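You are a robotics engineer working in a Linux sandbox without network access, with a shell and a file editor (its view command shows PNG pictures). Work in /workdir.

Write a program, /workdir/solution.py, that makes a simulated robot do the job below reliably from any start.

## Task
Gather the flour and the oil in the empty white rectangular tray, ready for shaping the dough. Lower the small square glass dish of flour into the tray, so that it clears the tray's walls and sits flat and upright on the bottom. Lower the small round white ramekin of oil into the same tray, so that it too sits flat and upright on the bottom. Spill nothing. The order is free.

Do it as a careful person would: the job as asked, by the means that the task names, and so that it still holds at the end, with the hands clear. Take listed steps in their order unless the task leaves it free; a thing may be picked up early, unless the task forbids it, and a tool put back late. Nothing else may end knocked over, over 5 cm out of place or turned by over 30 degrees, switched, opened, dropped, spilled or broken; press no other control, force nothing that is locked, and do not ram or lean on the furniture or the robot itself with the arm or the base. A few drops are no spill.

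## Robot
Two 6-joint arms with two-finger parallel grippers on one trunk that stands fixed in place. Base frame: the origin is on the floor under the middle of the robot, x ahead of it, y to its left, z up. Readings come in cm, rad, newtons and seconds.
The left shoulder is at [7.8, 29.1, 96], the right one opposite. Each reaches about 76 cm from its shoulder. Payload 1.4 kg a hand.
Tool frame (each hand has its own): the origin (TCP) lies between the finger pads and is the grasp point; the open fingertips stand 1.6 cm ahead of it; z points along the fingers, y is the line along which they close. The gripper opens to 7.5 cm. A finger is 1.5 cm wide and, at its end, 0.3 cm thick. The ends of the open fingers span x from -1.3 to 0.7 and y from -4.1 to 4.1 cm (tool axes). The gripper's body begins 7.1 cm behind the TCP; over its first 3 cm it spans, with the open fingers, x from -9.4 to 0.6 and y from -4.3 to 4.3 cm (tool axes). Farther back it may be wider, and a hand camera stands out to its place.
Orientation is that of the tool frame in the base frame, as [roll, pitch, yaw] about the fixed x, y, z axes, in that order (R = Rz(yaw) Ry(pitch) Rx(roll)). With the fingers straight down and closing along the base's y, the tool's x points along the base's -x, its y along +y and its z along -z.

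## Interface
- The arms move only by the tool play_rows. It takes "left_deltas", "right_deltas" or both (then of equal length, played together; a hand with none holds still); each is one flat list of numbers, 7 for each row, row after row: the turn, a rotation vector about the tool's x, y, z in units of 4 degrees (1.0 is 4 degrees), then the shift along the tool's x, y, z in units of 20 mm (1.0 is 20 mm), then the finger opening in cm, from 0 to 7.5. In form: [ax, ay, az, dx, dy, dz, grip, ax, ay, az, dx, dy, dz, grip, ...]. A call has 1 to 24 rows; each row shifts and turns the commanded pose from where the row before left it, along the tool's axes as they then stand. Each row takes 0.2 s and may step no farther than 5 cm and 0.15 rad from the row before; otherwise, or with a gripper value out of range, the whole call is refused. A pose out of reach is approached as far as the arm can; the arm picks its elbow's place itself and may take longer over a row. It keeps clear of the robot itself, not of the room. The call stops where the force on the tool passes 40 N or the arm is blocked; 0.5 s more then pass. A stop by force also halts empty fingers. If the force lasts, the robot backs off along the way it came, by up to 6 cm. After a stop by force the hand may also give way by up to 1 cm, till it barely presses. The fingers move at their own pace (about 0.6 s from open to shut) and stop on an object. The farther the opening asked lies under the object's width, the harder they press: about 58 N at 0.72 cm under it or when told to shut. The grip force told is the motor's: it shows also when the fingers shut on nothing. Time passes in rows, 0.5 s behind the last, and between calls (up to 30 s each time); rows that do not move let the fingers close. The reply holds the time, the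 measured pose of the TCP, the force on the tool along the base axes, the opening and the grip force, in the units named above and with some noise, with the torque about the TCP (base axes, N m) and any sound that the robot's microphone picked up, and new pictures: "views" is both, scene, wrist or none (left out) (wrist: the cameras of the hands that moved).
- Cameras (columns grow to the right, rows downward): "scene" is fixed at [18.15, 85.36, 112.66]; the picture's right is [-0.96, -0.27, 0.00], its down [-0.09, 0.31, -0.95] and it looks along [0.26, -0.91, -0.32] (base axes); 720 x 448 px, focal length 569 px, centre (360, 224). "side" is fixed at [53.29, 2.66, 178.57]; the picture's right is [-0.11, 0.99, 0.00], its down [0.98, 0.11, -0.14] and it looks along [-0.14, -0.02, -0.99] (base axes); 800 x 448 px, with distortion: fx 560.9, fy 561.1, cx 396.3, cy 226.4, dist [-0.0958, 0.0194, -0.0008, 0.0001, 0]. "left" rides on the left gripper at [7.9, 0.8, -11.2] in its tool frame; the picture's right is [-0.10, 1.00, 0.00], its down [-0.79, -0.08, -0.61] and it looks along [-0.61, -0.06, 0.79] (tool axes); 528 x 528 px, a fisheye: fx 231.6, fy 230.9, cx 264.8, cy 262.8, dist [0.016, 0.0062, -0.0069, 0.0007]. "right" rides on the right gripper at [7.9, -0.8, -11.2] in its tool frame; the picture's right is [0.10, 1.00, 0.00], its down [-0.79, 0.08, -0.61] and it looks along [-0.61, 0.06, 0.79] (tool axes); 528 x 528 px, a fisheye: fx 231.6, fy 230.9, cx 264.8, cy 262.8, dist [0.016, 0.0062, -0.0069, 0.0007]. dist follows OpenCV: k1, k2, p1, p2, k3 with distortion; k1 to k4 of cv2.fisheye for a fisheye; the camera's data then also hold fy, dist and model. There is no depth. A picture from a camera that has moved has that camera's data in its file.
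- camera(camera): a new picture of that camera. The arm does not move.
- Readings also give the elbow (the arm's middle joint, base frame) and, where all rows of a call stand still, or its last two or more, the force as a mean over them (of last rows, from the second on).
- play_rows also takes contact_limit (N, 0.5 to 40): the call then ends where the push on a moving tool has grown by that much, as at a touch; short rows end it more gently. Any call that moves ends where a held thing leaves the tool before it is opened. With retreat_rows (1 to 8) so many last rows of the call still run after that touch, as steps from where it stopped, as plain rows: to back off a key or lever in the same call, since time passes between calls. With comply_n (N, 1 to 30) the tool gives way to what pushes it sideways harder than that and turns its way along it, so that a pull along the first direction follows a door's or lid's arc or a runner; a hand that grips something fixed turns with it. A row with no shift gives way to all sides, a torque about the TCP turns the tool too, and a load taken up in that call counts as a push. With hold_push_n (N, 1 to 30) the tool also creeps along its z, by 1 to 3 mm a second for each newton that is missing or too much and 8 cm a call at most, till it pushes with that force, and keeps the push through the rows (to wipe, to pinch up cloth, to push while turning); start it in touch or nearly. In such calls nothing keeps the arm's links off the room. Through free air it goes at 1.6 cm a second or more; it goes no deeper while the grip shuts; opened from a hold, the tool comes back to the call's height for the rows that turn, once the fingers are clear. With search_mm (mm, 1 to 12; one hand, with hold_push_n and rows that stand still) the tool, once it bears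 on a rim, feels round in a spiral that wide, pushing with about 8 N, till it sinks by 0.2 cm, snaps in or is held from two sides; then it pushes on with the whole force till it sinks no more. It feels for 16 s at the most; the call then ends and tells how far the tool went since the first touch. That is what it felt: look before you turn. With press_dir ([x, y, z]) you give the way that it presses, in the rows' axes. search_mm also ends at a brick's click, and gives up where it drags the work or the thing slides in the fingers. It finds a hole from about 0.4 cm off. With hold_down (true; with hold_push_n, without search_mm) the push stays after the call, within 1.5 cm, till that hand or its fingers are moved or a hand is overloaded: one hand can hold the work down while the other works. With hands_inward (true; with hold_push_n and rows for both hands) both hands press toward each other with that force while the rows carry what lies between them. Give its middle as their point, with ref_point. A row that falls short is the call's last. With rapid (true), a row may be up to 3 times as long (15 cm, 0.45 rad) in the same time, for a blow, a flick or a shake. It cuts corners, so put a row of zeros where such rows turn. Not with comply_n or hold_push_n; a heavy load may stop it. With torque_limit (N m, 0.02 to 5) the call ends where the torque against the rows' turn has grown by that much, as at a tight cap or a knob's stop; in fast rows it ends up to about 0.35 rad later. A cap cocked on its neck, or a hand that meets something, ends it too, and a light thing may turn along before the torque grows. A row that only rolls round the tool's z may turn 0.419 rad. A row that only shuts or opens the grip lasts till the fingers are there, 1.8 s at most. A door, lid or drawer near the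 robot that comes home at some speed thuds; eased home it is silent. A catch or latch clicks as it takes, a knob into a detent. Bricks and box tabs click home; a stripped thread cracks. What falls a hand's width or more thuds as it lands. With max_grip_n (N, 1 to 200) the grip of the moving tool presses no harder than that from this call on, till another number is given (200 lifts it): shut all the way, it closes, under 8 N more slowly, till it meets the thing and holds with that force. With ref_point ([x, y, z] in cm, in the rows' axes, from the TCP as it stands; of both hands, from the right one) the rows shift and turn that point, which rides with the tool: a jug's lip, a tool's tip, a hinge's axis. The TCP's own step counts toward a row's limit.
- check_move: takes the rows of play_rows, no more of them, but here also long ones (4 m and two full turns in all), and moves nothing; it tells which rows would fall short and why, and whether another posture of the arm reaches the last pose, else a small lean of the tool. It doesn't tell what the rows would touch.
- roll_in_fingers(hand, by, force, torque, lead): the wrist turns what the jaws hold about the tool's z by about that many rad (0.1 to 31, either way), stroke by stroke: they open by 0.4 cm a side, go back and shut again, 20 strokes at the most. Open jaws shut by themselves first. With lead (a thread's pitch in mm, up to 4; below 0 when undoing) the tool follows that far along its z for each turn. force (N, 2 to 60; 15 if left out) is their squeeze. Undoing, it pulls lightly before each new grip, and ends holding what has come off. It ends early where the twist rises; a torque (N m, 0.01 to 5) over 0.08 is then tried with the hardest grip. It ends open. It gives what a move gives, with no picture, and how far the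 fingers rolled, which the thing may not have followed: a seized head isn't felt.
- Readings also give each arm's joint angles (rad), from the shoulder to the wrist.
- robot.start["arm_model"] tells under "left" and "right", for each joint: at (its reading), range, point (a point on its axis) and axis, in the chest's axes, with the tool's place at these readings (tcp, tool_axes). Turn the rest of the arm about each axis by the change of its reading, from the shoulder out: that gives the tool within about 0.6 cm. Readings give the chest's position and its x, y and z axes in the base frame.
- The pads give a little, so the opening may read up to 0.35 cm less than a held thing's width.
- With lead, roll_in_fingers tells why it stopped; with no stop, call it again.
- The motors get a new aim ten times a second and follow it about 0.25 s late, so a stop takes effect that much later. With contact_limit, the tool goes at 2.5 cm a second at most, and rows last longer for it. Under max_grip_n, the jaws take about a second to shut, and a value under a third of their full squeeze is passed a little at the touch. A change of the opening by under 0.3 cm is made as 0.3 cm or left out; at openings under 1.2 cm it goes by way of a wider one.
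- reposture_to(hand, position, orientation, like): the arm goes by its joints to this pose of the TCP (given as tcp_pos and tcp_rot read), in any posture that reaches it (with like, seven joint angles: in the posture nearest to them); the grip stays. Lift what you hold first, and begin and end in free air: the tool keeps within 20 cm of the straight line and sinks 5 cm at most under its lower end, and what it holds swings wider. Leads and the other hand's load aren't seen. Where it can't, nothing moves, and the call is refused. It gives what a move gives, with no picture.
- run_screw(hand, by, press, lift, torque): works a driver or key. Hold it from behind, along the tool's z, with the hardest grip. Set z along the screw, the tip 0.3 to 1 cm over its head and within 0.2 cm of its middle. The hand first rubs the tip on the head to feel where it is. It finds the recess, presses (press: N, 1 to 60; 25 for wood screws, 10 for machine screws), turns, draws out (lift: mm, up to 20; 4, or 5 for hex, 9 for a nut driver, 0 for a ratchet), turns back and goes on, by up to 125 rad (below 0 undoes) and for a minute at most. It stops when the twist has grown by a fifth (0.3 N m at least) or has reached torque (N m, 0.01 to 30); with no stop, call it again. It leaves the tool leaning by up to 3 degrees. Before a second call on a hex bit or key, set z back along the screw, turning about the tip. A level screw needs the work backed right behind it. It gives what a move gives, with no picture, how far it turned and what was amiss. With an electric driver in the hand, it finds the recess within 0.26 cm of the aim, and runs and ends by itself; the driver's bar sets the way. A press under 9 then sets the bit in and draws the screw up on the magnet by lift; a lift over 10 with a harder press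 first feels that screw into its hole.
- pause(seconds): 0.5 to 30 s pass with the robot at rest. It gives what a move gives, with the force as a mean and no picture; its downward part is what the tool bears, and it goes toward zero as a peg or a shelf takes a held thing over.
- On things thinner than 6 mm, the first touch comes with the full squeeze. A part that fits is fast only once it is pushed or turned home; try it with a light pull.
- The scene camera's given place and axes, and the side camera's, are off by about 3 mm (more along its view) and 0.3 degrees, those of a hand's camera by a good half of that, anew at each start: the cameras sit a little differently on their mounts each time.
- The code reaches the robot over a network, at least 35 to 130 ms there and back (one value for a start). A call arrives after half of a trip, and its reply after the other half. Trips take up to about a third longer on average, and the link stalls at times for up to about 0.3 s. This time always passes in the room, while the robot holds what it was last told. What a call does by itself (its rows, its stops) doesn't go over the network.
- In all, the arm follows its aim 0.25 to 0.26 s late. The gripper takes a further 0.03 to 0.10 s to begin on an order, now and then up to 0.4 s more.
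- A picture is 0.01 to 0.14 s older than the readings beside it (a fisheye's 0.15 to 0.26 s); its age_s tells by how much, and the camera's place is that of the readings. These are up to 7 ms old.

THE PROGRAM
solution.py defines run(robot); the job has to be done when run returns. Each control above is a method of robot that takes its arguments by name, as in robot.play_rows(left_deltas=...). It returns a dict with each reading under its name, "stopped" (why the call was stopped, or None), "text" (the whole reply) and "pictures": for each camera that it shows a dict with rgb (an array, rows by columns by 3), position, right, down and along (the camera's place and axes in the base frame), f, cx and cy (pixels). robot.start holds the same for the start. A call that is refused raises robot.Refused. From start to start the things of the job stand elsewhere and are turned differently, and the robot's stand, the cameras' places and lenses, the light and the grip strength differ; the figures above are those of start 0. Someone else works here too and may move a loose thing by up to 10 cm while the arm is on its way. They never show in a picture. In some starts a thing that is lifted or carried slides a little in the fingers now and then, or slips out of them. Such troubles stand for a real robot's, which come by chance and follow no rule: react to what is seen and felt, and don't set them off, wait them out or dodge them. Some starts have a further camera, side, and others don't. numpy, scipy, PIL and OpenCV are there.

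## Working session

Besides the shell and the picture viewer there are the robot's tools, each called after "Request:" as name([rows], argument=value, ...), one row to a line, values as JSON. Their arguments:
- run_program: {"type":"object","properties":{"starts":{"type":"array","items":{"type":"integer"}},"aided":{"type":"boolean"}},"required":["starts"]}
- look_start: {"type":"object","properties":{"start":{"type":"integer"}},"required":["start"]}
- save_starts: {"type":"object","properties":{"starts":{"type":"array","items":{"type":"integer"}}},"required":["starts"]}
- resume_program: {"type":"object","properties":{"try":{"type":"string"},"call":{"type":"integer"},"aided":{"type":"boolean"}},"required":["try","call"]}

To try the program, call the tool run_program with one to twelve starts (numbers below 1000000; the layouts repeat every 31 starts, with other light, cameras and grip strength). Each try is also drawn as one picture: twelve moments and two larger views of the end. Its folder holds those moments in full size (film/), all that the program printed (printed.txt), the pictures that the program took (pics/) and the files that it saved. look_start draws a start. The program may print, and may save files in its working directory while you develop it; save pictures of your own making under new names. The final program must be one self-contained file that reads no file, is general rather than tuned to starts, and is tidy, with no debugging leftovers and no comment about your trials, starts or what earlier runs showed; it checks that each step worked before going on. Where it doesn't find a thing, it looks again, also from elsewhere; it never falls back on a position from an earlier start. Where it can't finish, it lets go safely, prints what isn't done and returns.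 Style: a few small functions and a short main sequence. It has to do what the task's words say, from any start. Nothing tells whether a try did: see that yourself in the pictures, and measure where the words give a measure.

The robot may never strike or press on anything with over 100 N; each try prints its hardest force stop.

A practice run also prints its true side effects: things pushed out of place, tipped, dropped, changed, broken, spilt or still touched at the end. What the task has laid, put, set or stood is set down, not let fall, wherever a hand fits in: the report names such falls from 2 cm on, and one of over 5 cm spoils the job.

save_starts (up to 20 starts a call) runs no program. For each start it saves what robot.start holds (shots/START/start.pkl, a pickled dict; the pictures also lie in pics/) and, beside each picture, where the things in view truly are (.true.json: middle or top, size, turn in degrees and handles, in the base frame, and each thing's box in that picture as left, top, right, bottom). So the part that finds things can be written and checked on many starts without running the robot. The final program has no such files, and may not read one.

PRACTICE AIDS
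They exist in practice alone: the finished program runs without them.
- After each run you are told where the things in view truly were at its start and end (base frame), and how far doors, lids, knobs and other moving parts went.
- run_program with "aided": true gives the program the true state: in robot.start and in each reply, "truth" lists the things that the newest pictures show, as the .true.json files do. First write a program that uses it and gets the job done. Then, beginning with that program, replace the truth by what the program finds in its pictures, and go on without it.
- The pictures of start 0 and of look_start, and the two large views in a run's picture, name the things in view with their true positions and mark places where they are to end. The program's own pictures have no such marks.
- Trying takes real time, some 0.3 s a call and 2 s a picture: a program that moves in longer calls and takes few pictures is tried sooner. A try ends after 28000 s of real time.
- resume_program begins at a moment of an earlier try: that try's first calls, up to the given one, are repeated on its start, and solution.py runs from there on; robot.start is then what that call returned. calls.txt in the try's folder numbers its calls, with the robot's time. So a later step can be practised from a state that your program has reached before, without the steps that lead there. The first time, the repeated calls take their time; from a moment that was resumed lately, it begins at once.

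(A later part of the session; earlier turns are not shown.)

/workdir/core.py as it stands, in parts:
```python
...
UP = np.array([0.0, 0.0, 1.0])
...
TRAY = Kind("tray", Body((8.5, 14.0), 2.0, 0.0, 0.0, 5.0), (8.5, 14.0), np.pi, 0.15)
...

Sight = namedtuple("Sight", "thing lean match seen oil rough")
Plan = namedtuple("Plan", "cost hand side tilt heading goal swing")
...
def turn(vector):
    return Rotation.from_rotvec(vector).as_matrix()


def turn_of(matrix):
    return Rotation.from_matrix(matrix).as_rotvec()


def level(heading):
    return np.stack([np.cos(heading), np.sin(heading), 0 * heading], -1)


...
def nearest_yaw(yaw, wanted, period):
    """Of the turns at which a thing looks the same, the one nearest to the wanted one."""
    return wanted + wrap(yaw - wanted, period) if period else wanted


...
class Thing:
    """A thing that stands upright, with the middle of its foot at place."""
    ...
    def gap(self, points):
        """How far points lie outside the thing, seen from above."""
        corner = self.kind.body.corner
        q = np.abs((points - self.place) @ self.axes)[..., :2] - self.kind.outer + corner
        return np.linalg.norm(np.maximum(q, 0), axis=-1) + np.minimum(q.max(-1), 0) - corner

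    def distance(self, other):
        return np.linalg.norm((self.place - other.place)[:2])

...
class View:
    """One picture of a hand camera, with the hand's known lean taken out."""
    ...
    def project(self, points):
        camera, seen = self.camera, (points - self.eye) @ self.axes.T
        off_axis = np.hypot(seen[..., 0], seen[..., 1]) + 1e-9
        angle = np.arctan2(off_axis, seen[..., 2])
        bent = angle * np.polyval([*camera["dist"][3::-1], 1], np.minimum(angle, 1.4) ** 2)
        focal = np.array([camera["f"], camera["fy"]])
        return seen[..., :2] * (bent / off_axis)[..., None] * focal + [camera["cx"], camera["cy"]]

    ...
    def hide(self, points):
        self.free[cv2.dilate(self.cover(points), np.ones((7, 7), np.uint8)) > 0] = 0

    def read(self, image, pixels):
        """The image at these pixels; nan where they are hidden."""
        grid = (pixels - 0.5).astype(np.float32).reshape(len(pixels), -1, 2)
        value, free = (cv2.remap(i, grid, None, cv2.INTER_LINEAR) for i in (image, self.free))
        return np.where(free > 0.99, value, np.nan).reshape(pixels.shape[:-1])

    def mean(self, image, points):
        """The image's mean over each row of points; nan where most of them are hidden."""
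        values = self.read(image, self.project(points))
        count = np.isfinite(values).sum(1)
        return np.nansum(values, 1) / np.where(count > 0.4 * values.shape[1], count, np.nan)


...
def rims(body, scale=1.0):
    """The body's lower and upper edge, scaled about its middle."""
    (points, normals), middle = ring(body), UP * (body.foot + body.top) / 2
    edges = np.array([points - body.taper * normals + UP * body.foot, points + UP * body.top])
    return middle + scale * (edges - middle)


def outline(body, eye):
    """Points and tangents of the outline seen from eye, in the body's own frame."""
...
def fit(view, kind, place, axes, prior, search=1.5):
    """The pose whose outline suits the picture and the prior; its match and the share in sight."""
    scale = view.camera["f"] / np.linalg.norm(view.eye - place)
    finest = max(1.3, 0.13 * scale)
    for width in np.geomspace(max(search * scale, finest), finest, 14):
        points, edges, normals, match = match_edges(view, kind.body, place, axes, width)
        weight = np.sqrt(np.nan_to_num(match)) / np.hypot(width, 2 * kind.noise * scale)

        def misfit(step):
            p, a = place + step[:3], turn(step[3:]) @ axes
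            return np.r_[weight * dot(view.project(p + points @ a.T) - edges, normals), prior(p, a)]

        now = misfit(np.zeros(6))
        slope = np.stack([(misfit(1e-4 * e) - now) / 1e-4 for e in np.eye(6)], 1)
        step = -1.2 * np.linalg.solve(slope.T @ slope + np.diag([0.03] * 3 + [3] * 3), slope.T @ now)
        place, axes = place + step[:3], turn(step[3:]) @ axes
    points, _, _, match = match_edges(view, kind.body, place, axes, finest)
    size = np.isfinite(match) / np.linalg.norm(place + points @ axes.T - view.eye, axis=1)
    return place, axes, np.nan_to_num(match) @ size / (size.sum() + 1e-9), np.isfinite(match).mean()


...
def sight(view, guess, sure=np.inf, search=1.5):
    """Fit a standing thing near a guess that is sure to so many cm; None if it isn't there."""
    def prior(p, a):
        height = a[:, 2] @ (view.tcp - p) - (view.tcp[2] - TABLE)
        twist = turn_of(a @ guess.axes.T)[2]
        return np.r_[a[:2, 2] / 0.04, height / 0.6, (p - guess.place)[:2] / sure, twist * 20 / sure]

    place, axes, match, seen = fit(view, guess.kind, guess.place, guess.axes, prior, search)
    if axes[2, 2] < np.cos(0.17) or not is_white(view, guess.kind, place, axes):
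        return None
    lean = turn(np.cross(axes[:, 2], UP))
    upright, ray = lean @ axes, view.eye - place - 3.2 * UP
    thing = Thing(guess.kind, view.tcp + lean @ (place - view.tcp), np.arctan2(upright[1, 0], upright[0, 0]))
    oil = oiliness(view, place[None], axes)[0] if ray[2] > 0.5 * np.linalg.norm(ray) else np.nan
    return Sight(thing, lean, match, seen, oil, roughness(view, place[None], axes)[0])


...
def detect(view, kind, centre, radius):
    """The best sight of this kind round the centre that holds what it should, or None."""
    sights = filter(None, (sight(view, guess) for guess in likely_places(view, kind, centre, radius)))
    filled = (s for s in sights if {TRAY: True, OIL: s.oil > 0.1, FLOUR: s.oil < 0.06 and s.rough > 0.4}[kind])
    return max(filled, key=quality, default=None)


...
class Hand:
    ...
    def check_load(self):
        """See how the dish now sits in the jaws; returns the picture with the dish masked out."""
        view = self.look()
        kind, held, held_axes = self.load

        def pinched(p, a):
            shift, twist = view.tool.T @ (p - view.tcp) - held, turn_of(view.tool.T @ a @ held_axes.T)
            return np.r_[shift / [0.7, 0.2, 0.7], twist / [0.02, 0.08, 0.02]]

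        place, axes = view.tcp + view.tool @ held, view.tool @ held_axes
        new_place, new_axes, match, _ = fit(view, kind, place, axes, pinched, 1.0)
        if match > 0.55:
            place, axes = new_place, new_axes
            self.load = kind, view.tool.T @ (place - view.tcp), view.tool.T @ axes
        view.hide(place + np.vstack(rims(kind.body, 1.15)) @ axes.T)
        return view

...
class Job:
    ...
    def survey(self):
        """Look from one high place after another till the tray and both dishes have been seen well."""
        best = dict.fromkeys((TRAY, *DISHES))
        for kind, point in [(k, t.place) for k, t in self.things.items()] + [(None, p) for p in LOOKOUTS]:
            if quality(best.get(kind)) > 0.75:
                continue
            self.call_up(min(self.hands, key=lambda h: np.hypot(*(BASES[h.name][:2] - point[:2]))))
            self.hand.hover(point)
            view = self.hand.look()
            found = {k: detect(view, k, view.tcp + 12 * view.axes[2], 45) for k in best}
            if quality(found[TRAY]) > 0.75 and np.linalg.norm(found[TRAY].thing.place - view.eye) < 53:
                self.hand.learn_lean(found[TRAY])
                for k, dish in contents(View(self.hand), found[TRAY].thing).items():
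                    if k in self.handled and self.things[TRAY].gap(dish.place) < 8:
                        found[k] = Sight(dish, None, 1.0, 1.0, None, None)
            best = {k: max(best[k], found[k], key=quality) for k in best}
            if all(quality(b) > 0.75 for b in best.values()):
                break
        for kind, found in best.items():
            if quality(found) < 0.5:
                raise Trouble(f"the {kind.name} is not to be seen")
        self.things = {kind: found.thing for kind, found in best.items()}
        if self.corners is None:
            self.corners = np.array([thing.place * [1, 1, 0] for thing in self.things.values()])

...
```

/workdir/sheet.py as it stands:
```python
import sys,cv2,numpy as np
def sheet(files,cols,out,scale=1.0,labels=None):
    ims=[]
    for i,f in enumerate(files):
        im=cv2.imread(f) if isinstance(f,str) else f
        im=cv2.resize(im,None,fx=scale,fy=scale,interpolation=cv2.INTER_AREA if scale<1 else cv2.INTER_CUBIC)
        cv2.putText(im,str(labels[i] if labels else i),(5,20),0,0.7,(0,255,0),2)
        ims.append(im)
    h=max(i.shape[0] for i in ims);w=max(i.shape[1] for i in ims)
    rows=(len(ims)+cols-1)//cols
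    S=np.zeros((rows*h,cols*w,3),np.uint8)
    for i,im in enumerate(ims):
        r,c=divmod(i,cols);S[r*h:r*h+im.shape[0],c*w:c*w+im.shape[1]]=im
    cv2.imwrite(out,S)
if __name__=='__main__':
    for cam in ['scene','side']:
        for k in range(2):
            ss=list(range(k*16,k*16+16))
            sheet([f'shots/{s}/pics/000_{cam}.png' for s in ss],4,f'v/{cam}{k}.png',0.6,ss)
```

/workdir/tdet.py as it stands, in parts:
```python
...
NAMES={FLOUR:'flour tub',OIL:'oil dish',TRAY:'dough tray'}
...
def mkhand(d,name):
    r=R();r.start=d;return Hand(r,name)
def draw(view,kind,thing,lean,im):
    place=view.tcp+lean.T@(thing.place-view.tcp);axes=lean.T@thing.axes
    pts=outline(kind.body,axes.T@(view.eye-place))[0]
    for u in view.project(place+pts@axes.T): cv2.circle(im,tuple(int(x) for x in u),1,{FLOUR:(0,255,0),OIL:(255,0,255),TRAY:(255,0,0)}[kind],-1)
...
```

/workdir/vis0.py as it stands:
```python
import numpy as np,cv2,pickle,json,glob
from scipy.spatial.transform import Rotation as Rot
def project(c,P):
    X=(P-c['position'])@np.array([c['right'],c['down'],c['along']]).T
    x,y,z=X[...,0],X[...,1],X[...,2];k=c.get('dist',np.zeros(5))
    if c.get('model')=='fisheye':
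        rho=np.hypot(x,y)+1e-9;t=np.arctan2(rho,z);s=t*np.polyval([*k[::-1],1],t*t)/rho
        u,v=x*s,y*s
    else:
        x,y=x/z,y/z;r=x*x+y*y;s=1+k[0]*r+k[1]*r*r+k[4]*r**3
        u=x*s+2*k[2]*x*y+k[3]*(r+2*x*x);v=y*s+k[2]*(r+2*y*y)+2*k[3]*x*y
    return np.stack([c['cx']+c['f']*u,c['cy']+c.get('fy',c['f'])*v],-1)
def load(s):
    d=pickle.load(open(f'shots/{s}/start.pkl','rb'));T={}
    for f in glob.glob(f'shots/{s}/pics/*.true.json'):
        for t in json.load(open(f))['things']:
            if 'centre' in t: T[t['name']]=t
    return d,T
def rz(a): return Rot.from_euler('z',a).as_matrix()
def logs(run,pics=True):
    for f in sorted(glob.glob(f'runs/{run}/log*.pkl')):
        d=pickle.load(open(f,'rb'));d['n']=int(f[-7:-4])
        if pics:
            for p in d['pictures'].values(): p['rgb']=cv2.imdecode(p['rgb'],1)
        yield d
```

```bash
cd /workdir; cp core.py core_v2.py; python - <<'EOF'
s=open('core.py').read()
s=s.replace('''Sight = namedtuple("Sight", "thing lean match seen oil rough")''','''Sight = namedtuple("Sight", "thing lean match seen doubt oil rough", defaults=(None, 1.0, 1.0, 0.0, None, None))''')
s=s.replace('''    """The pose whose outline suits the picture and the prior; its match and the share in sight."""''','''    """The pose whose outline suits the picture and the prior; its match, share in sight and doubt in cm."""''')
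s=s.replace('''        step = -1.2 * np.linalg.solve(slope.T @ slope + np.diag([0.03] * 3 + [3] * 3), slope.T @ now)
''','''        spread = np.linalg.inv(slope.T @ slope + np.diag([0.03] * 3 + [3] * 3))
        step = -1.2 * spread @ slope.T @ now
''')
s=s.replace('''    return place, axes, np.nan_to_num(match) @ size / (size.sum() + 1e-9), np.isfinite(match).mean()
''','''    doubt = np.sqrt(np.linalg.eigvalsh(spread[:2, :2])[1])
    return place, axes, np.nan_to_num(match) @ size / (size.sum() + 1e-9), np.isfinite(match).mean(), doubt
''')
s=s.replace("place, axes, match, seen = fit(","place, axes, match, seen, doubt = fit(")
s=s.replace("return Sight(thing, lean, match, seen, oil,","return Sight(thing, lean, match, seen, doubt, oil,")
s=s.replace("new_place, new_axes, match, _ = fit(","new_place, new_axes, match, *_ = fit(")
s=s.replace("Sight(dish, None, 1.0, 1.0, None, None)","Sight(dish)")
open('core.py','w').write(s)
EOF
cat > capl.py <<'EOF'
from tdet import *
import pickle,glob
KINDS={k.name:k for k in NAMES}
def recs(pattern,want=lambda r:True):
    for f in sorted(sum([glob.glob('caps/'+p+'.pkl') for p in pattern.split()],[])):
        for r in pickle.load(open(f,'rb')):
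            if want(r): yield r
def truth(r): return {k:Thing(k,np.array([*r['T'][NAMES[k]]['centre'][:2],r['T'][NAMES[k]]['centre'][2]-r['T'][NAMES[k]]['size'][2]/2]),np.radians(r['T'][NAMES[k]]['yaw'])) for k in NAMES}
def handview(r,mask=True):
    h=mkhand(r['d'],r['hand']);h.lean=r['lean'];v=View(h)
    if r['load']:
        h.load=(KINDS[r['load'][0]],*r['load'][1:])
        if mask: v.hide(v.tcp+v.tool@h.load[1]+np.vstack(rims(h.load[0].body,1.15))@(v.tool@h.load[2]).T)
    return h,v
EOF
cat > t8.py <<'EOF'
from capl import *
rng=np.random.default_rng(0);rows=[]
R=list(recs(sys.argv[1],lambda r:r['kind']=='tray'));seen=set()
for i,r in enumerate(R):
    h,v=handview(r);T=truth(r)
    key=(r['run'],tuple(np.round(v.tcp/3)),bool(r['load']))
    if key in seen: continue
    seen.add(key)
    final=r['who']=='carry' and (i+1==len(R) or R[i+1]['who']!='carry' or R[i+1]['run']!=r['run']) and T[TRAY].gap(v.tcp)<1
    def err(f):
        p=v.tcp*[1,1,0];return np.linalg.norm(((p-f.thing.place)@replace(f.thing,yaw=nearest_yaw(f.thing.yaw,T[TRAY].yaw,np.pi)).axes-(p-T[TRAY].place)@T[TRAY].axes)[:2]),f.thing.distance(T[TRAY])
    for d in(1,4,9):
        g=Thing(TRAY,T[TRAY].place+d*level(np.array(rng.uniform(0,7))),T[TRAY].yaw+rng.normal()*.06)
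        for how,f in(('local',sight(v,g,2.0,2.0)),('detect',detect(v,TRAY,g.place,14))):
            rows.append(dict(run=r['run'],n=r['n'],who=r['who'],final=final,h=v.eye[2]-76,gap=T[TRAY].gap(v.eye),d=d,how=how,f=f and (f.match,f.seen,f.doubt,*err(f))))
pickle.dump(rows,open('t8_%s.pkl'%sys.argv[1][:3],'wb'))
EOF
export OMP_NUM_THREADS=1 OPENBLAS_NUM_THREADS=1; (time python t8.py '007*') > /tmp/c1.txt 2>&1 & (time python t8.py '008*') > /tmp/c2.txt 2>&1; wait; cat /tmp/c1.txt /tmp/c2.txt
cat > t8s.py <<'EOF'
import pickle,glob,numpy as np
rows=sum([pickle.load(open(f,'rb')) for f in glob.glob('t8_*.pkl')],[])
print(len(rows)//6,'views')
print('final looks');
for i in range(0,len(rows),6):
    r=rows[i]
    if r['final']: print(r['run'],r['n'],'h%.0f'%r['h'],' | '.join('m%.2f s%.2f d%.1f e%.1f'%x['f'][:4] if x['f'] else '-' for x in (rows[i],rows[i+1],rows[i+3],rows[i+5])))
print('wrong ones with high match')
for r in sorted([r for r in rows if r['f'] and min(r['f'][3:])>3 and r['f'][0]>.7 and r['f'][2]<1.2],key=lambda r:-r['f'][0])[:25]: print(r['run'],r['n'],r['who'],r['how'],r['d'],'h%.0f gap%.0f'%(r['h'],r['gap']),'m%.2f s%.2f d%.2f e%.1f c%.1f'%r['f'])
EOF
python t8s.py
```

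```text
real	0m27.793s
user	0m27.125s
sys	0m0.226s

real	0m56.308s
user	0m55.549s
sys	0m0.362s
173 views
final looks
007_start0 27 h21 m0.96 s0.35 d0.7 e0.3 | m0.96 s0.35 d0.7 e0.5 | m0.96 s0.35 d0.7 e0.4 | m0.96 s0.35 d0.7 e0.4
007_start10 35 h20 m0.99 s0.35 d0.7 e0.7 | m0.99 s0.35 d0.8 e1.0 | m0.99 s0.35 d0.8 e1.0 | m0.99 s0.35 d0.8 e1.0
007_start10 150 h20 m0.92 s0.58 d0.1 e0.5 | m0.92 s0.58 d0.1 e0.5 | m0.92 s0.58 d0.1 e0.5 | m0.92 s0.58 d0.1 e0.5
007_start2 32 h21 m0.92 s0.57 d0.1 e0.6 | m0.92 s0.57 d0.1 e0.6 | m0.92 s0.57 d0.1 e0.6 | m0.92 s0.57 d0.1 e0.6
007_start3 24 h21 m0.98 s0.33 d0.8 e0.5 | m0.98 s0.32 d0.8 e1.0 | m0.98 s0.32 d0.8 e1.0 | m0.98 s0.32 d0.8 e1.0
007_start6 30 h21 m0.99 s0.33 d0.8 e0.8 | m0.99 s0.33 d0.8 e1.3 | m0.99 s0.33 d0.9 e1.3 | m0.99 s0.33 d0.8 e1.3
008_start0 27 h22 m0.96 s0.36 d0.7 e0.4 | m0.96 s0.36 d0.7 e0.5 | m0.96 s0.36 d0.7 e0.5 | m0.96 s0.36 d0.7 e0.5
008_start0 88 h20 m0.87 s0.67 d0.1 e0.4 | m0.87 s0.67 d0.1 e0.4 | m0.87 s0.67 d0.1 e0.4 | m0.87 s0.67 d0.1 e0.4
008_start2 27 h21 m0.92 s0.57 d0.1 e0.6 | m0.92 s0.57 d0.1 e0.6 | m0.92 s0.57 d0.1 e0.6 | m0.92 s0.57 d0.1 e0.6
008_start2 97 h16 m0.98 s0.26 d0.6 e0.8 | m0.98 s0.26 d0.6 e0.8 | m0.98 s0.26 d0.6 e0.8 | m0.98 s0.26 d0.7 e0.8
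008_start3 93 h19 m0.97 s0.33 d0.8 e0.5 | m0.97 s0.33 d0.8 e0.9 | m0.97 s0.33 d0.8 e0.9 | m0.97 s0.33 d0.8 e0.9
008_start3 175 h19 m0.95 s0.50 d0.1 e0.5 | m0.95 s0.49 d0.1 e0.5 | m0.95 s0.49 d0.1 e0.5 | m0.95 s0.49 d0.1 e0.5
008_start3 227 h21 m0.89 s0.55 d0.1 e0.4 | m0.89 s0.55 d0.1 e0.4 | m0.90 s0.55 d0.1 e0.4 | m0.89 s0.55 d0.1 e0.4
008_start4 93 h19 m0.99 s0.33 d0.8 e0.2 | m0.99 s0.33 d0.8 e0.2 | m0.99 s0.33 d0.8 e0.2 | m0.99 s0.33 d0.8 e0.2
008_start4 133 h19 m0.97 s0.77 d0.1 e1.7 | m0.97 s0.77 d0.1 e1.7 | m0.97 s0.77 d0.1 e1.7 | m0.97 s0.77 d0.1 e1.7
008_start7 120 h19 m0.87 s0.63 d0.2 e0.7 | m0.88 s0.63 d0.2 e0.8 | m0.88 s0.63 d0.2 e0.8 | m0.88 s0.63 d0.2 e0.8
008_start7 182 h19 m0.98 s0.50 d0.1 e0.7 | m0.98 s0.50 d0.1 e0.7 | m0.98 s0.50 d0.1 e0.7 | m0.98 s0.50 d0.1 e0.7
wrong ones with high match
007_start10 131 approach detect 9 h22 gap-4 m0.99 s0.25 d0.46 e32.7 c8.9
007_start10 131 approach detect 1 h22 gap-4 m0.99 s0.25 d0.46 e32.7 c8.9
007_start10 131 approach detect 4 h22 gap-4 m0.99 s0.25 d0.46 e32.7 c8.9
007_start10 141 carry detect 9 h15 gap-4 m0.99 s0.17 d0.57 e36.4 c8.9
007_start10 141 carry detect 1 h15 gap-4 m0.99 s0.17 d0.57 e36.4 c8.9
007_start10 141 carry detect 4 h15 gap-4 m0.99 s0.17 d0.56 e36.4 c8.9
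008_start4 85 carry detect 1 h13 gap-4 m0.99 s0.25 d1.11 e31.2 c7.9
008_start4 85 carry detect 9 h13 gap-4 m0.99 s0.25 d1.10 e31.2 c7.9
008_start4 85 carry detect 4 h13 gap-4 m0.99 s0.25 d1.11 e31.2 c7.9
008_start3 76 approach detect 9 h23 gap7 m0.99 s0.24 d1.14 e38.0 c8.3
008_start3 76 approach detect 4 h23 gap7 m0.99 s0.24 d1.15 e38.0 c8.3
008_start3 76 approach detect 1 h23 gap7 m0.99 s0.24 d1.15 e38.0 c8.3
008_start2 8 approach detect 4 h24 gap11 m0.97 s0.44 d1.06 e3.8 c5.0
008_start2 8 approach detect 9 h24 gap11 m0.97 s0.43 d1.07 e3.7 c5.0
008_start2 8 approach detect 1 h24 gap11 m0.97 s0.43 d1.08 e3.7 c5.0
007_start2 16 approach detect 4 h24 gap11 m0.96 s0.42 d1.18 e3.6 c4.9
007_start2 16 approach detect 1 h24 gap11 m0.96 s0.42 d1.14 e3.6 c4.9
007_start2 16 approach detect 9 h24 gap11 m0.96 s0.42 d1.14 e3.6 c4.9
007_start2 16 approach local 9 h24 gap11 m0.95 s0.43 d1.03 e4.9 c6.0
008_start7 42 carry detect 9 h15 gap12 m0.95 s0.38 d0.67 e46.4 c11.7
008_start7 42 carry detect 4 h15 gap12 m0.95 s0.38 d0.67 e46.4 c11.7
008_start7 42 carry detect 1 h15 gap12 m0.95 s0.38 d0.67 e46.4 c11.7
007_start2 88 approach local 4 h21 gap16 m0.95 s0.59 d0.53 e3.2 c3.7
008_start3 93 carry local 9 h19 gap-2 m0.94 s0.26 d0.60 e6.1 c6.3
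007_start2 25 carry local 4 h16 gap12 m0.93 s0.33 d1.07 e3.5 c4.5
```

```bash
cd /workdir; cat > t9.py <<'EOF'
from capl import *
ims=[];lab=[]
for spec in sys.argv[1:]:
    run,n=spec.split(',')
    for r in recs(run,lambda r:r['kind']=='tray' and r['n']==int(n)):
        h,v=handview(r);T=truth(r);f=sight(v,T[TRAY],2,2)
        im=v.camera['rgb'][:,:,::-1].copy();im[v.free==0]=im[v.free==0]*.7
        if f: draw(v,TRAY,f.thing,f.lean,im)
        ims.append(im[:400]);lab.append(spec[4:]);break
sheet(ims,4,'v/a.png',0.9,lab)
EOF
python t9.py 007_start0,27 007_start6,30 008_start3,93 008_start4,133 008_start2,97 007_start2,32 008_start7,42 007_start10,141
```

```text
(no output)
```

View /workdir/v/a.png

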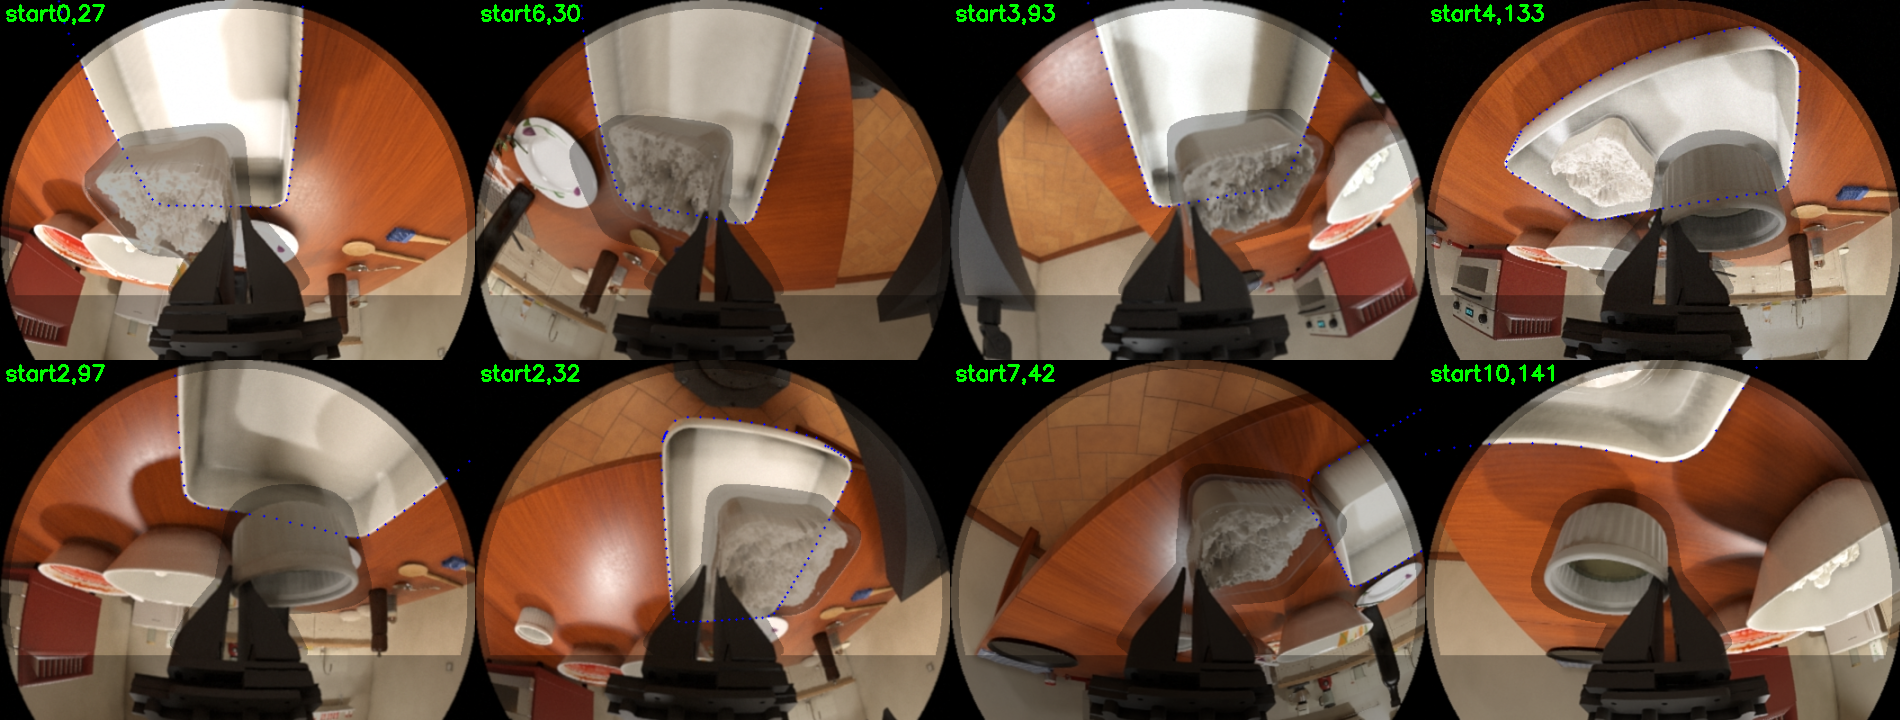

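```bash
cd /workdir; cat runs/008_start6/printed.txt | head -20; python - <<'EOF'
from capl import *
for r in list(recs('008_start6'))[8:32]:
    print(r['n'],r['who'],r['hand'],r['kind'],np.array(r['d'][r['hand']+'_tcp_pos']),np.degrees(r['d'][r['hand']+'_tcp_rot']),r['after'][r['kind']][0],'%.0f'%np.degrees(r['after'][r['kind']][1]),np.array(r['T'][NAMES[KINDS[r['kind']]]]['centre']))
EOF
```

```text
Starting over: the flour dish has left the fingers.
Starting over: no settled plan for the flour dish.
Starting over: no settled plan for the flour dish.
Starting over: no settled plan for the flour dish.
Starting over: no settled plan for the flour dish.
Starting over: no settled plan for the flour dish.
Starting over: no settled plan for the flour dish.
Starting over: no settled plan for the flour dish.
Starting over: no settled plan for the flour dish.
Starting over: no settled plan for the flour dish.
Not done: the flour dish is not in the tray.
Not done: the ramekin is not in the tray.
34 approach right tray [ 40.7 -26.   91.6] [-169.6   20.8 -159.5] [43.1 -6.9 76.6] 151 [42.1 -7.4 78.5]
34 approach right flour dish [ 40.7 -26.   91.6] [-169.6   20.8 -159.5] [ 45.4 -30.   76.2] 16 [ 44.6 -30.4  78.6]
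36 approach right tray [ 43.8 -34.7  92.3] [ 171.4   25.4 -168.9] [43.2 -7.1 76.2] 152 [42.1 -7.4 78.5]
36 approach right flour dish [ 43.8 -34.7  92.3] [ 171.4   25.4 -168.9] [ 45.2 -30.7  76.4] 17 [ 44.6 -30.4  78.6]
38 approach right tray [ 41.1 -26.4  91.9] [-170.4   20.8 -159.4] [43.  -6.9 76.6] 151 [42.1 -7.4 78.5]
38 approach right flour dish [ 41.1 -26.4  91.9] [-170.4   20.8 -159.4] [ 45.4 -30.   76.2] 16 [ 44.6 -30.4  78.6]
40 approach right tray [ 43.9 -34.6  92.3] [ 171.1   25.1 -168.5] [43.1 -7.1 76.2] 152 [42.1 -7.4 78.5]
40 approach right flour dish [ 43.9 -34.6  92.3] [ 171.1   25.1 -168.5] [ 45.1 -30.7  76.4] 17 [ 44.6 -30.4  78.6]
50 approach right tray [ 43.8 -34.2  92.2] [ 171.1   25.3 -169.6] [42.9 -6.9 76.2] 152 [42.1 -7.4 78.5]
50 approach right flour dish [ 43.8 -34.2  92.2] [ 171.1   25.3 -169.6] [ 45.  -30.6  76.4] 17 [ 44.6 -30.4  78.6]
52 approach right tray [ 41.  -26.1  91.7] [-169.8   21.2 -159.7] [43.  -7.  76.6] 151 [42.1 -7.4 78.5]
52 approach right flour dish [ 41.  -26.1  91.7] [-169.8   21.2 -159.7] [ 45.4 -30.1  76.2] 16 [ 44.6 -30.4  78.6]
54 approach right tray [ 43.7 -34.6  92.2] [ 171.4   24.8 -168.9] [43.  -7.1 76.3] 152 [42.1 -7.4 78.5]
54 approach right flour dish [ 43.7 -34.6  92.2] [ 171.4   24.8 -168.9] [ 45.  -30.7  76.4] 17 [ 44.6 -30.4  78.6]
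56 approach right tray [ 40.9 -26.4  91.9] [-170.5   20.7 -159.6] [43.  -7.  76.6] 151 [42.1 -7.4 78.5]
56 approach right flour dish [ 40.9 -26.4  91.9] [-170.5   20.7 -159.6] [ 45.5 -30.1  76.2] 16 [ 44.6 -30.4  78.6]
58 approach right tray [ 43.9 -34.7  92.3] [ 171.5   25.2 -169.1] [43.1 -7.1 76.2] 152 [42.1 -7.4 78.5]
58 approach right flour dish [ 43.9 -34.7  92.3] [ 171.5   25.2 -169.1] [ 45.1 -30.8  76.4] 17 [ 44.6 -30.4  78.6]
68 approach right tray [ 43.9 -34.2  92.2] [ 171.5   25.4 -169.5] [42.9 -6.8 76.2] 152 [42.1 -7.4 78.5]
68 approach right flour dish [ 43.9 -34.2  92.2] [ 171.5   25.4 -169.5] [ 45.  -30.5  76.4] 17 [ 44.6 -30.4  78.6]
70 approach right tray [ 41.  -25.9  91.6] [-170.4   21.  -159.8] [42.9 -7.  76.6] 151 [42.1 -7.4 78.5]
70 approach right flour dish [ 41.  -25.9  91.6] [-170.4   21.  -159.8] [ 45.4 -30.   76.2] 16 [ 44.6 -30.4  78.6]
72 approach right tray [ 43.8 -34.6  92.2] [ 171.1   24.7 -169. ] [43.  -7.1 76.2] 152 [42.1 -7.4 78.5]
72 approach right flour dish [ 43.8 -34.6  92.2] [ 171.1   24.7 -169. ] [ 45.1 -30.7  76.4] 17 [ 44.6 -30.4  78.6]
```

```bash
cd /workdir; cat > t10.py <<'EOF'
from capl import *
ims=[];lab=[]
for r in recs(sys.argv[1],lambda r:r['who']=='carry' and r['load']):
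    h,v=handview(r,False);kind,held,ha=h.load;t=r['T'][NAMES[kind]]
    place,axes=v.tcp+v.tool@held,v.tool@ha
    pin=v.tcp+v.tool[:,2]*0.5;hinge=np.cross(UP,place-v.tcp);hinge/=np.linalg.norm(hinge)
    def pinched(p,a):
        R=a@axes.T;tw=turn_of(R);sh=p+R@(pin-place)-pin
        return np.r_[v.tool.T@sh/[1.0,0.15,1.0],tw@hinge/0.15,tw@v.tool[:,1]/0.08,tw[2]/0.03]
    out=[]
    for drop in(0,1.2):
        R=turn(hinge*drop*.17);p0=pin+R@(place-pin)-drop*UP
        p,a,m,s,d=fit(v,kind,p0,R@axes,pinched,1.0)
        out.append((m,p,a))
    c=lambda p,a:(p+a[:,2]*t['size'][2]/2-t['centre'])[2]
    print(r['run'][2:],r['n'],kind.name[0],'z%.0f truetilt%.0f now dz%.1f |'%(place[2]-76,t.get('tilt',0),c(place,axes)),' | '.join('m%.2f dz%.1f tilt%.0f'%(m,c(p,a),np.degrees(np.arccos(a[2,2]))) for m,p,a in out))
    if r['run'] in sys.argv[2:]:
        im=v.camera['rgb'][:340,:,::-1].copy()
        for (m,p,a),col in zip(out,((0,255,0),(255,0,0))):
            for u in v.project(p+outline(kind.body,a.T@(v.eye-p))[0]@a.T): cv2.circle(im,tuple(int(x) for x in u),1,col,-1)
        ims.append(im);lab.append(r['n'])
sheet(ims[:12],4,'v/a.png',0.9,lab[:12])
EOF
python t10.py '007_start10 007_start6 008_start3 008_start4 008_start0' 007_start6 008_start4
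```

```text
7_start10 27 f z4 truetilt14 now dz3.0 | m0.66 dz1.5 tilt11 | m0.66 dz1.5 tilt11
7_start10 31 f z8 truetilt13 now dz3.0 | m0.75 dz1.4 tilt11 | m0.75 dz1.4 tilt11
7_start10 33 f z9 truetilt12 now dz2.7 | m0.43 dz1.2 tilt11 | m0.43 dz1.2 tilt11
7_start10 35 f z8 truetilt12 now dz2.6 | m0.29 dz1.5 tilt4 | m0.42 dz1.2 tilt9
7_start10 113 r z3 truetilt2 now dz0.4 | m0.82 dz0.4 tilt7 | m0.82 dz0.4 tilt7
7_start10 115 r z3 truetilt5 now dz0.5 | m0.85 dz0.4 tilt2 | m0.85 dz0.4 tilt2
7_start10 117 r z3 truetilt6 now dz0.5 | m0.83 dz0.5 tilt0 | m0.83 dz0.5 tilt0
7_start10 119 r z3 truetilt6 now dz0.1 | m0.82 dz0.2 tilt1 | m0.82 dz0.2 tilt1
7_start10 141 r z3 truetilt3 now dz0.7 | m0.98 dz0.8 tilt3 | m0.98 dz0.8 tilt3
7_start10 144 r z9 truetilt2 now dz0.6 | m0.98 dz0.7 tilt2 | m0.98 dz0.7 tilt2
7_start10 146 r z9 truetilt2 now dz0.6 | m0.58 dz0.6 tilt1 | m0.52 dz-2.1 tilt9
7_start10 148 r z9 truetilt1 now dz0.5 | m0.49 dz0.6 tilt6 | m0.45 dz-1.7 tilt18
7_start10 150 r z9 truetilt1 now dz0.5 | m0.72 dz0.5 tilt3 | m0.40 dz-0.5 tilt13
7_start6 19 f z3 truetilt13 now dz2.2 | m0.60 dz0.8 tilt11 | m0.59 dz0.8 tilt11
7_start6 21 f z3 truetilt13 now dz2.2 | m0.55 dz0.7 tilt12 | m0.56 dz0.7 tilt12
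7_start6 24 f z8 truetilt13 now dz2.3 | m0.71 dz1.5 tilt8 | m0.62 dz0.7 tilt12
7_start6 26 f z8 truetilt13 now dz2.3 | m0.56 dz1.1 tilt5 | m0.47 dz0.6 tilt12
7_start6 28 f z8 truetilt13 now dz2.3 | m0.28 dz3.1 tilt7 | m0.41 dz0.6 tilt10
7_start6 30 f z8 truetilt14 now dz2.4 | m0.56 dz1.0 tilt10 | m0.56 dz1.0 tilt10
7_start6 54 r z3 truetilt2 now dz0.4 | m0.95 dz0.5 tilt2 | m0.95 dz0.5 tilt2
7_start6 56 r z4 truetilt2 now dz0.3 | m0.93 dz0.5 tilt2 | m0.93 dz0.5 tilt1
8_start0 20 f z3 truetilt6 now dz0.2 | m0.76 dz0.1 tilt2 | m0.75 dz0.1 tilt2
8_start0 23 f z8 truetilt6 now dz0.2 | m0.65 dz0.1 tilt1 | m0.64 dz0.1 tilt1
8_start0 25 f z8 truetilt6 now dz0.2 | m0.51 dz0.2 tilt1 | m0.50 dz0.2 tilt1
8_start0 27 f z9 truetilt6 now dz0.2 | m0.40 dz0.2 tilt1 | m0.39 dz0.2 tilt1
8_start0 52 r z3 truetilt2 now dz0.6 | m0.97 dz0.7 tilt2 | m0.97 dz0.7 tilt2
8_start0 54 r z4 truetilt2 now dz0.6 | m0.97 dz0.7 tilt2 | m0.97 dz0.7 tilt2
8_start0 56 r z4 truetilt2 now dz0.6 | m0.96 dz0.7 tilt2 | m0.96 dz0.7 tilt2
8_start0 58 r z5 truetilt1 now dz0.7 | m0.91 dz0.7 tilt2 | m0.91 dz0.7 tilt2
8_start0 79 r z3 truetilt3 now dz0.9 | m0.98 dz1.0 tilt3 | m0.98 dz1.0 tilt3
8_start0 81 r z4 truetilt3 now dz0.8 | m0.96 dz0.9 tilt2 | m0.96 dz0.9 tilt2
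8_start0 84 r z9 truetilt2 now dz0.7 | m0.94 dz0.8 tilt1 | m0.94 dz0.8 tilt1
8_start0 86 r z8 truetilt2 now dz0.5 | m0.67 dz0.4 tilt4 | m0.62 dz-1.0 tilt3
8_start0 88 r z8 truetilt3 now dz0.1 | m0.68 dz0.1 tilt0 | m0.60 dz-1.1 tilt5
8_start3 18 f z2 truetilt2 now dz0.1 | m0.66 dz0.2 tilt2 | m0.65 dz0.2 tilt2
8_start3 41 f z3 truetilt0 now dz0.1 | m0.66 dz0.0 tilt0 | m0.66 dz0.0 tilt0
8_start3 63 f z2 truetilt9 now dz1.5 | m0.68 dz0.6 tilt7 | m0.68 dz0.6 tilt7
8_start3 86 f z3 truetilt2 now dz0.2 | m0.70 dz0.2 tilt1 | m0.69 dz0.2 tilt1
8_start3 89 f z8 truetilt2 now dz0.2 | m0.74 dz0.4 tilt2 | m0.73 dz0.4 tilt2
8_start3 91 f z8 truetilt3 now dz0.2 | m0.64 dz0.3 tilt1 | m0.64 dz0.3 tilt1
8_start3 93 f z7 truetilt8 now dz0.1 | m0.63 dz0.1 tilt2 | m0.62 dz0.1 tilt2
8_start3 119 r z3 truetilt0 now dz0.5 | m0.95 dz0.5 tilt1 | m0.95 dz0.5 tilt1
8_start3 142 r z3 truetilt1 now dz0.6 | m0.92 dz0.6 tilt3 | m0.92 dz0.6 tilt3
8_start3 163 r z3 truetilt4 now dz0.4 | m0.92 dz0.5 tilt3 | m0.92 dz0.5 tilt3
8_start3 165 r z4 truetilt3 now dz0.4 | m0.95 dz0.5 tilt3 | m0.95 dz0.5 tilt3
8_start3 167 r z3 truetilt7 now dz0.5 | m0.96 dz0.5 tilt5 | m0.96 dz0.5 tilt5
8_start3 171 r z7 truetilt2 now dz0.1 | m0.72 dz0.2 tilt3 | m0.69 dz-0.9 tilt4
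8_start3 173 r z8 truetilt3 now dz0.1 | m0.62 dz0.5 tilt6 | m0.54 dz-2.1 tilt8
8_start3 175 r z9 truetilt3 now dz0.7 | m0.60 dz1.0 tilt2 | m0.45 dz-0.4 tilt4
8_start3 199 r z3 truetilt5 now dz0.1 | m0.98 dz0.2 tilt3 | m0.98 dz0.2 tilt3
8_start3 218 r z3 truetilt3 now dz0.0 | m0.98 dz0.1 tilt2 | m0.98 dz0.1 tilt2
8_start3 221 r z8 truetilt3 now dz0.0 | m0.78 dz0.0 tilt1 | m0.47 dz-2.9 tilt9
8_start3 223 r z8 truetilt3 now dz0.2 | m0.62 dz0.4 tilt3 | m0.57 dz-2.4 tilt13
8_start3 225 r z8 truetilt4 now dz0.1 | m0.52 dz0.8 tilt6 | m0.49 dz-1.2 tilt23
8_start3 227 r z8 truetilt4 now dz0.5 | m0.68 dz0.3 tilt8 | m0.67 dz0.3 tilt8
8_start4 21 f z3 truetilt0 now dz0.4 | m0.53 dz0.9 tilt3 | m0.49 dz0.8 tilt3
8_start4 23 f z4 truetilt0 now dz0.4 | m0.51 dz1.0 tilt5 | m0.49 dz0.7 tilt3
8_start4 25 f z4 truetilt1 now dz0.3 | m0.51 dz1.1 tilt8 | m0.35 dz-0.0 tilt0
8_start4 51 f z4 truetilt1 now dz1.4 | m0.75 dz1.8 tilt3 | m0.60 dz1.1 tilt1
8_start4 53 f z5 truetilt2 now dz1.7 | m0.74 dz1.9 tilt4 | m0.55 dz1.4 tilt4
8_start4 56 f z7 truetilt3 now dz1.6 | m0.61 dz1.5 tilt0 | m0.60 dz1.5 tilt0
8_start4 85 f z2 truetilt1 now dz-0.4 | m0.69 dz-0.4 tilt1 | m0.68 dz-0.5 tilt1
8_start4 89 f z8 truetilt1 now dz-0.4 | m0.76 dz-0.4 tilt1 | m0.75 dz-0.4 tilt1
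8_start4 91 f z8 truetilt1 now dz-0.5 | m0.51 dz-0.6 tilt1 | m0.37 dz-1.4 tilt3
8_start4 93 f z8 truetilt2 now dz-0.4 | m0.54 dz-0.2 tilt2 | m0.53 dz-0.2 tilt2
8_start4 118 r z3 truetilt3 now dz0.9 | m0.94 dz1.0 tilt3 | m0.94 dz1.0 tilt3
8_start4 120 r z4 truetilt3 now dz1.0 | m0.94 dz1.0 tilt2 | m0.94 dz1.0 tilt2
8_start4 122 r z4 truetilt2 now dz0.9 | m0.94 dz1.0 tilt2 | m0.94 dz1.0 tilt2
8_start4 125 r z9 truetilt2 now dz1.0 | m0.87 dz1.0 tilt2 | m0.74 dz0.3 tilt12
8_start4 127 r z8 truetilt3 now dz0.7 | m0.65 dz0.8 tilt3 | m0.44 dz-2.0 tilt7
8_start4 129 r z9 truetilt4 now dz0.6 | m0.75 dz0.7 tilt3 | m0.46 dz-1.7 tilt8
8_start4 131 r z8 truetilt2 now dz0.9 | m0.76 dz1.0 tilt2 | m0.59 dz0.1 tilt9
8_start4 133 r z9 truetilt2 now dz1.1 | m0.72 dz1.1 tilt1 | m0.72 dz1.1 tilt2
```

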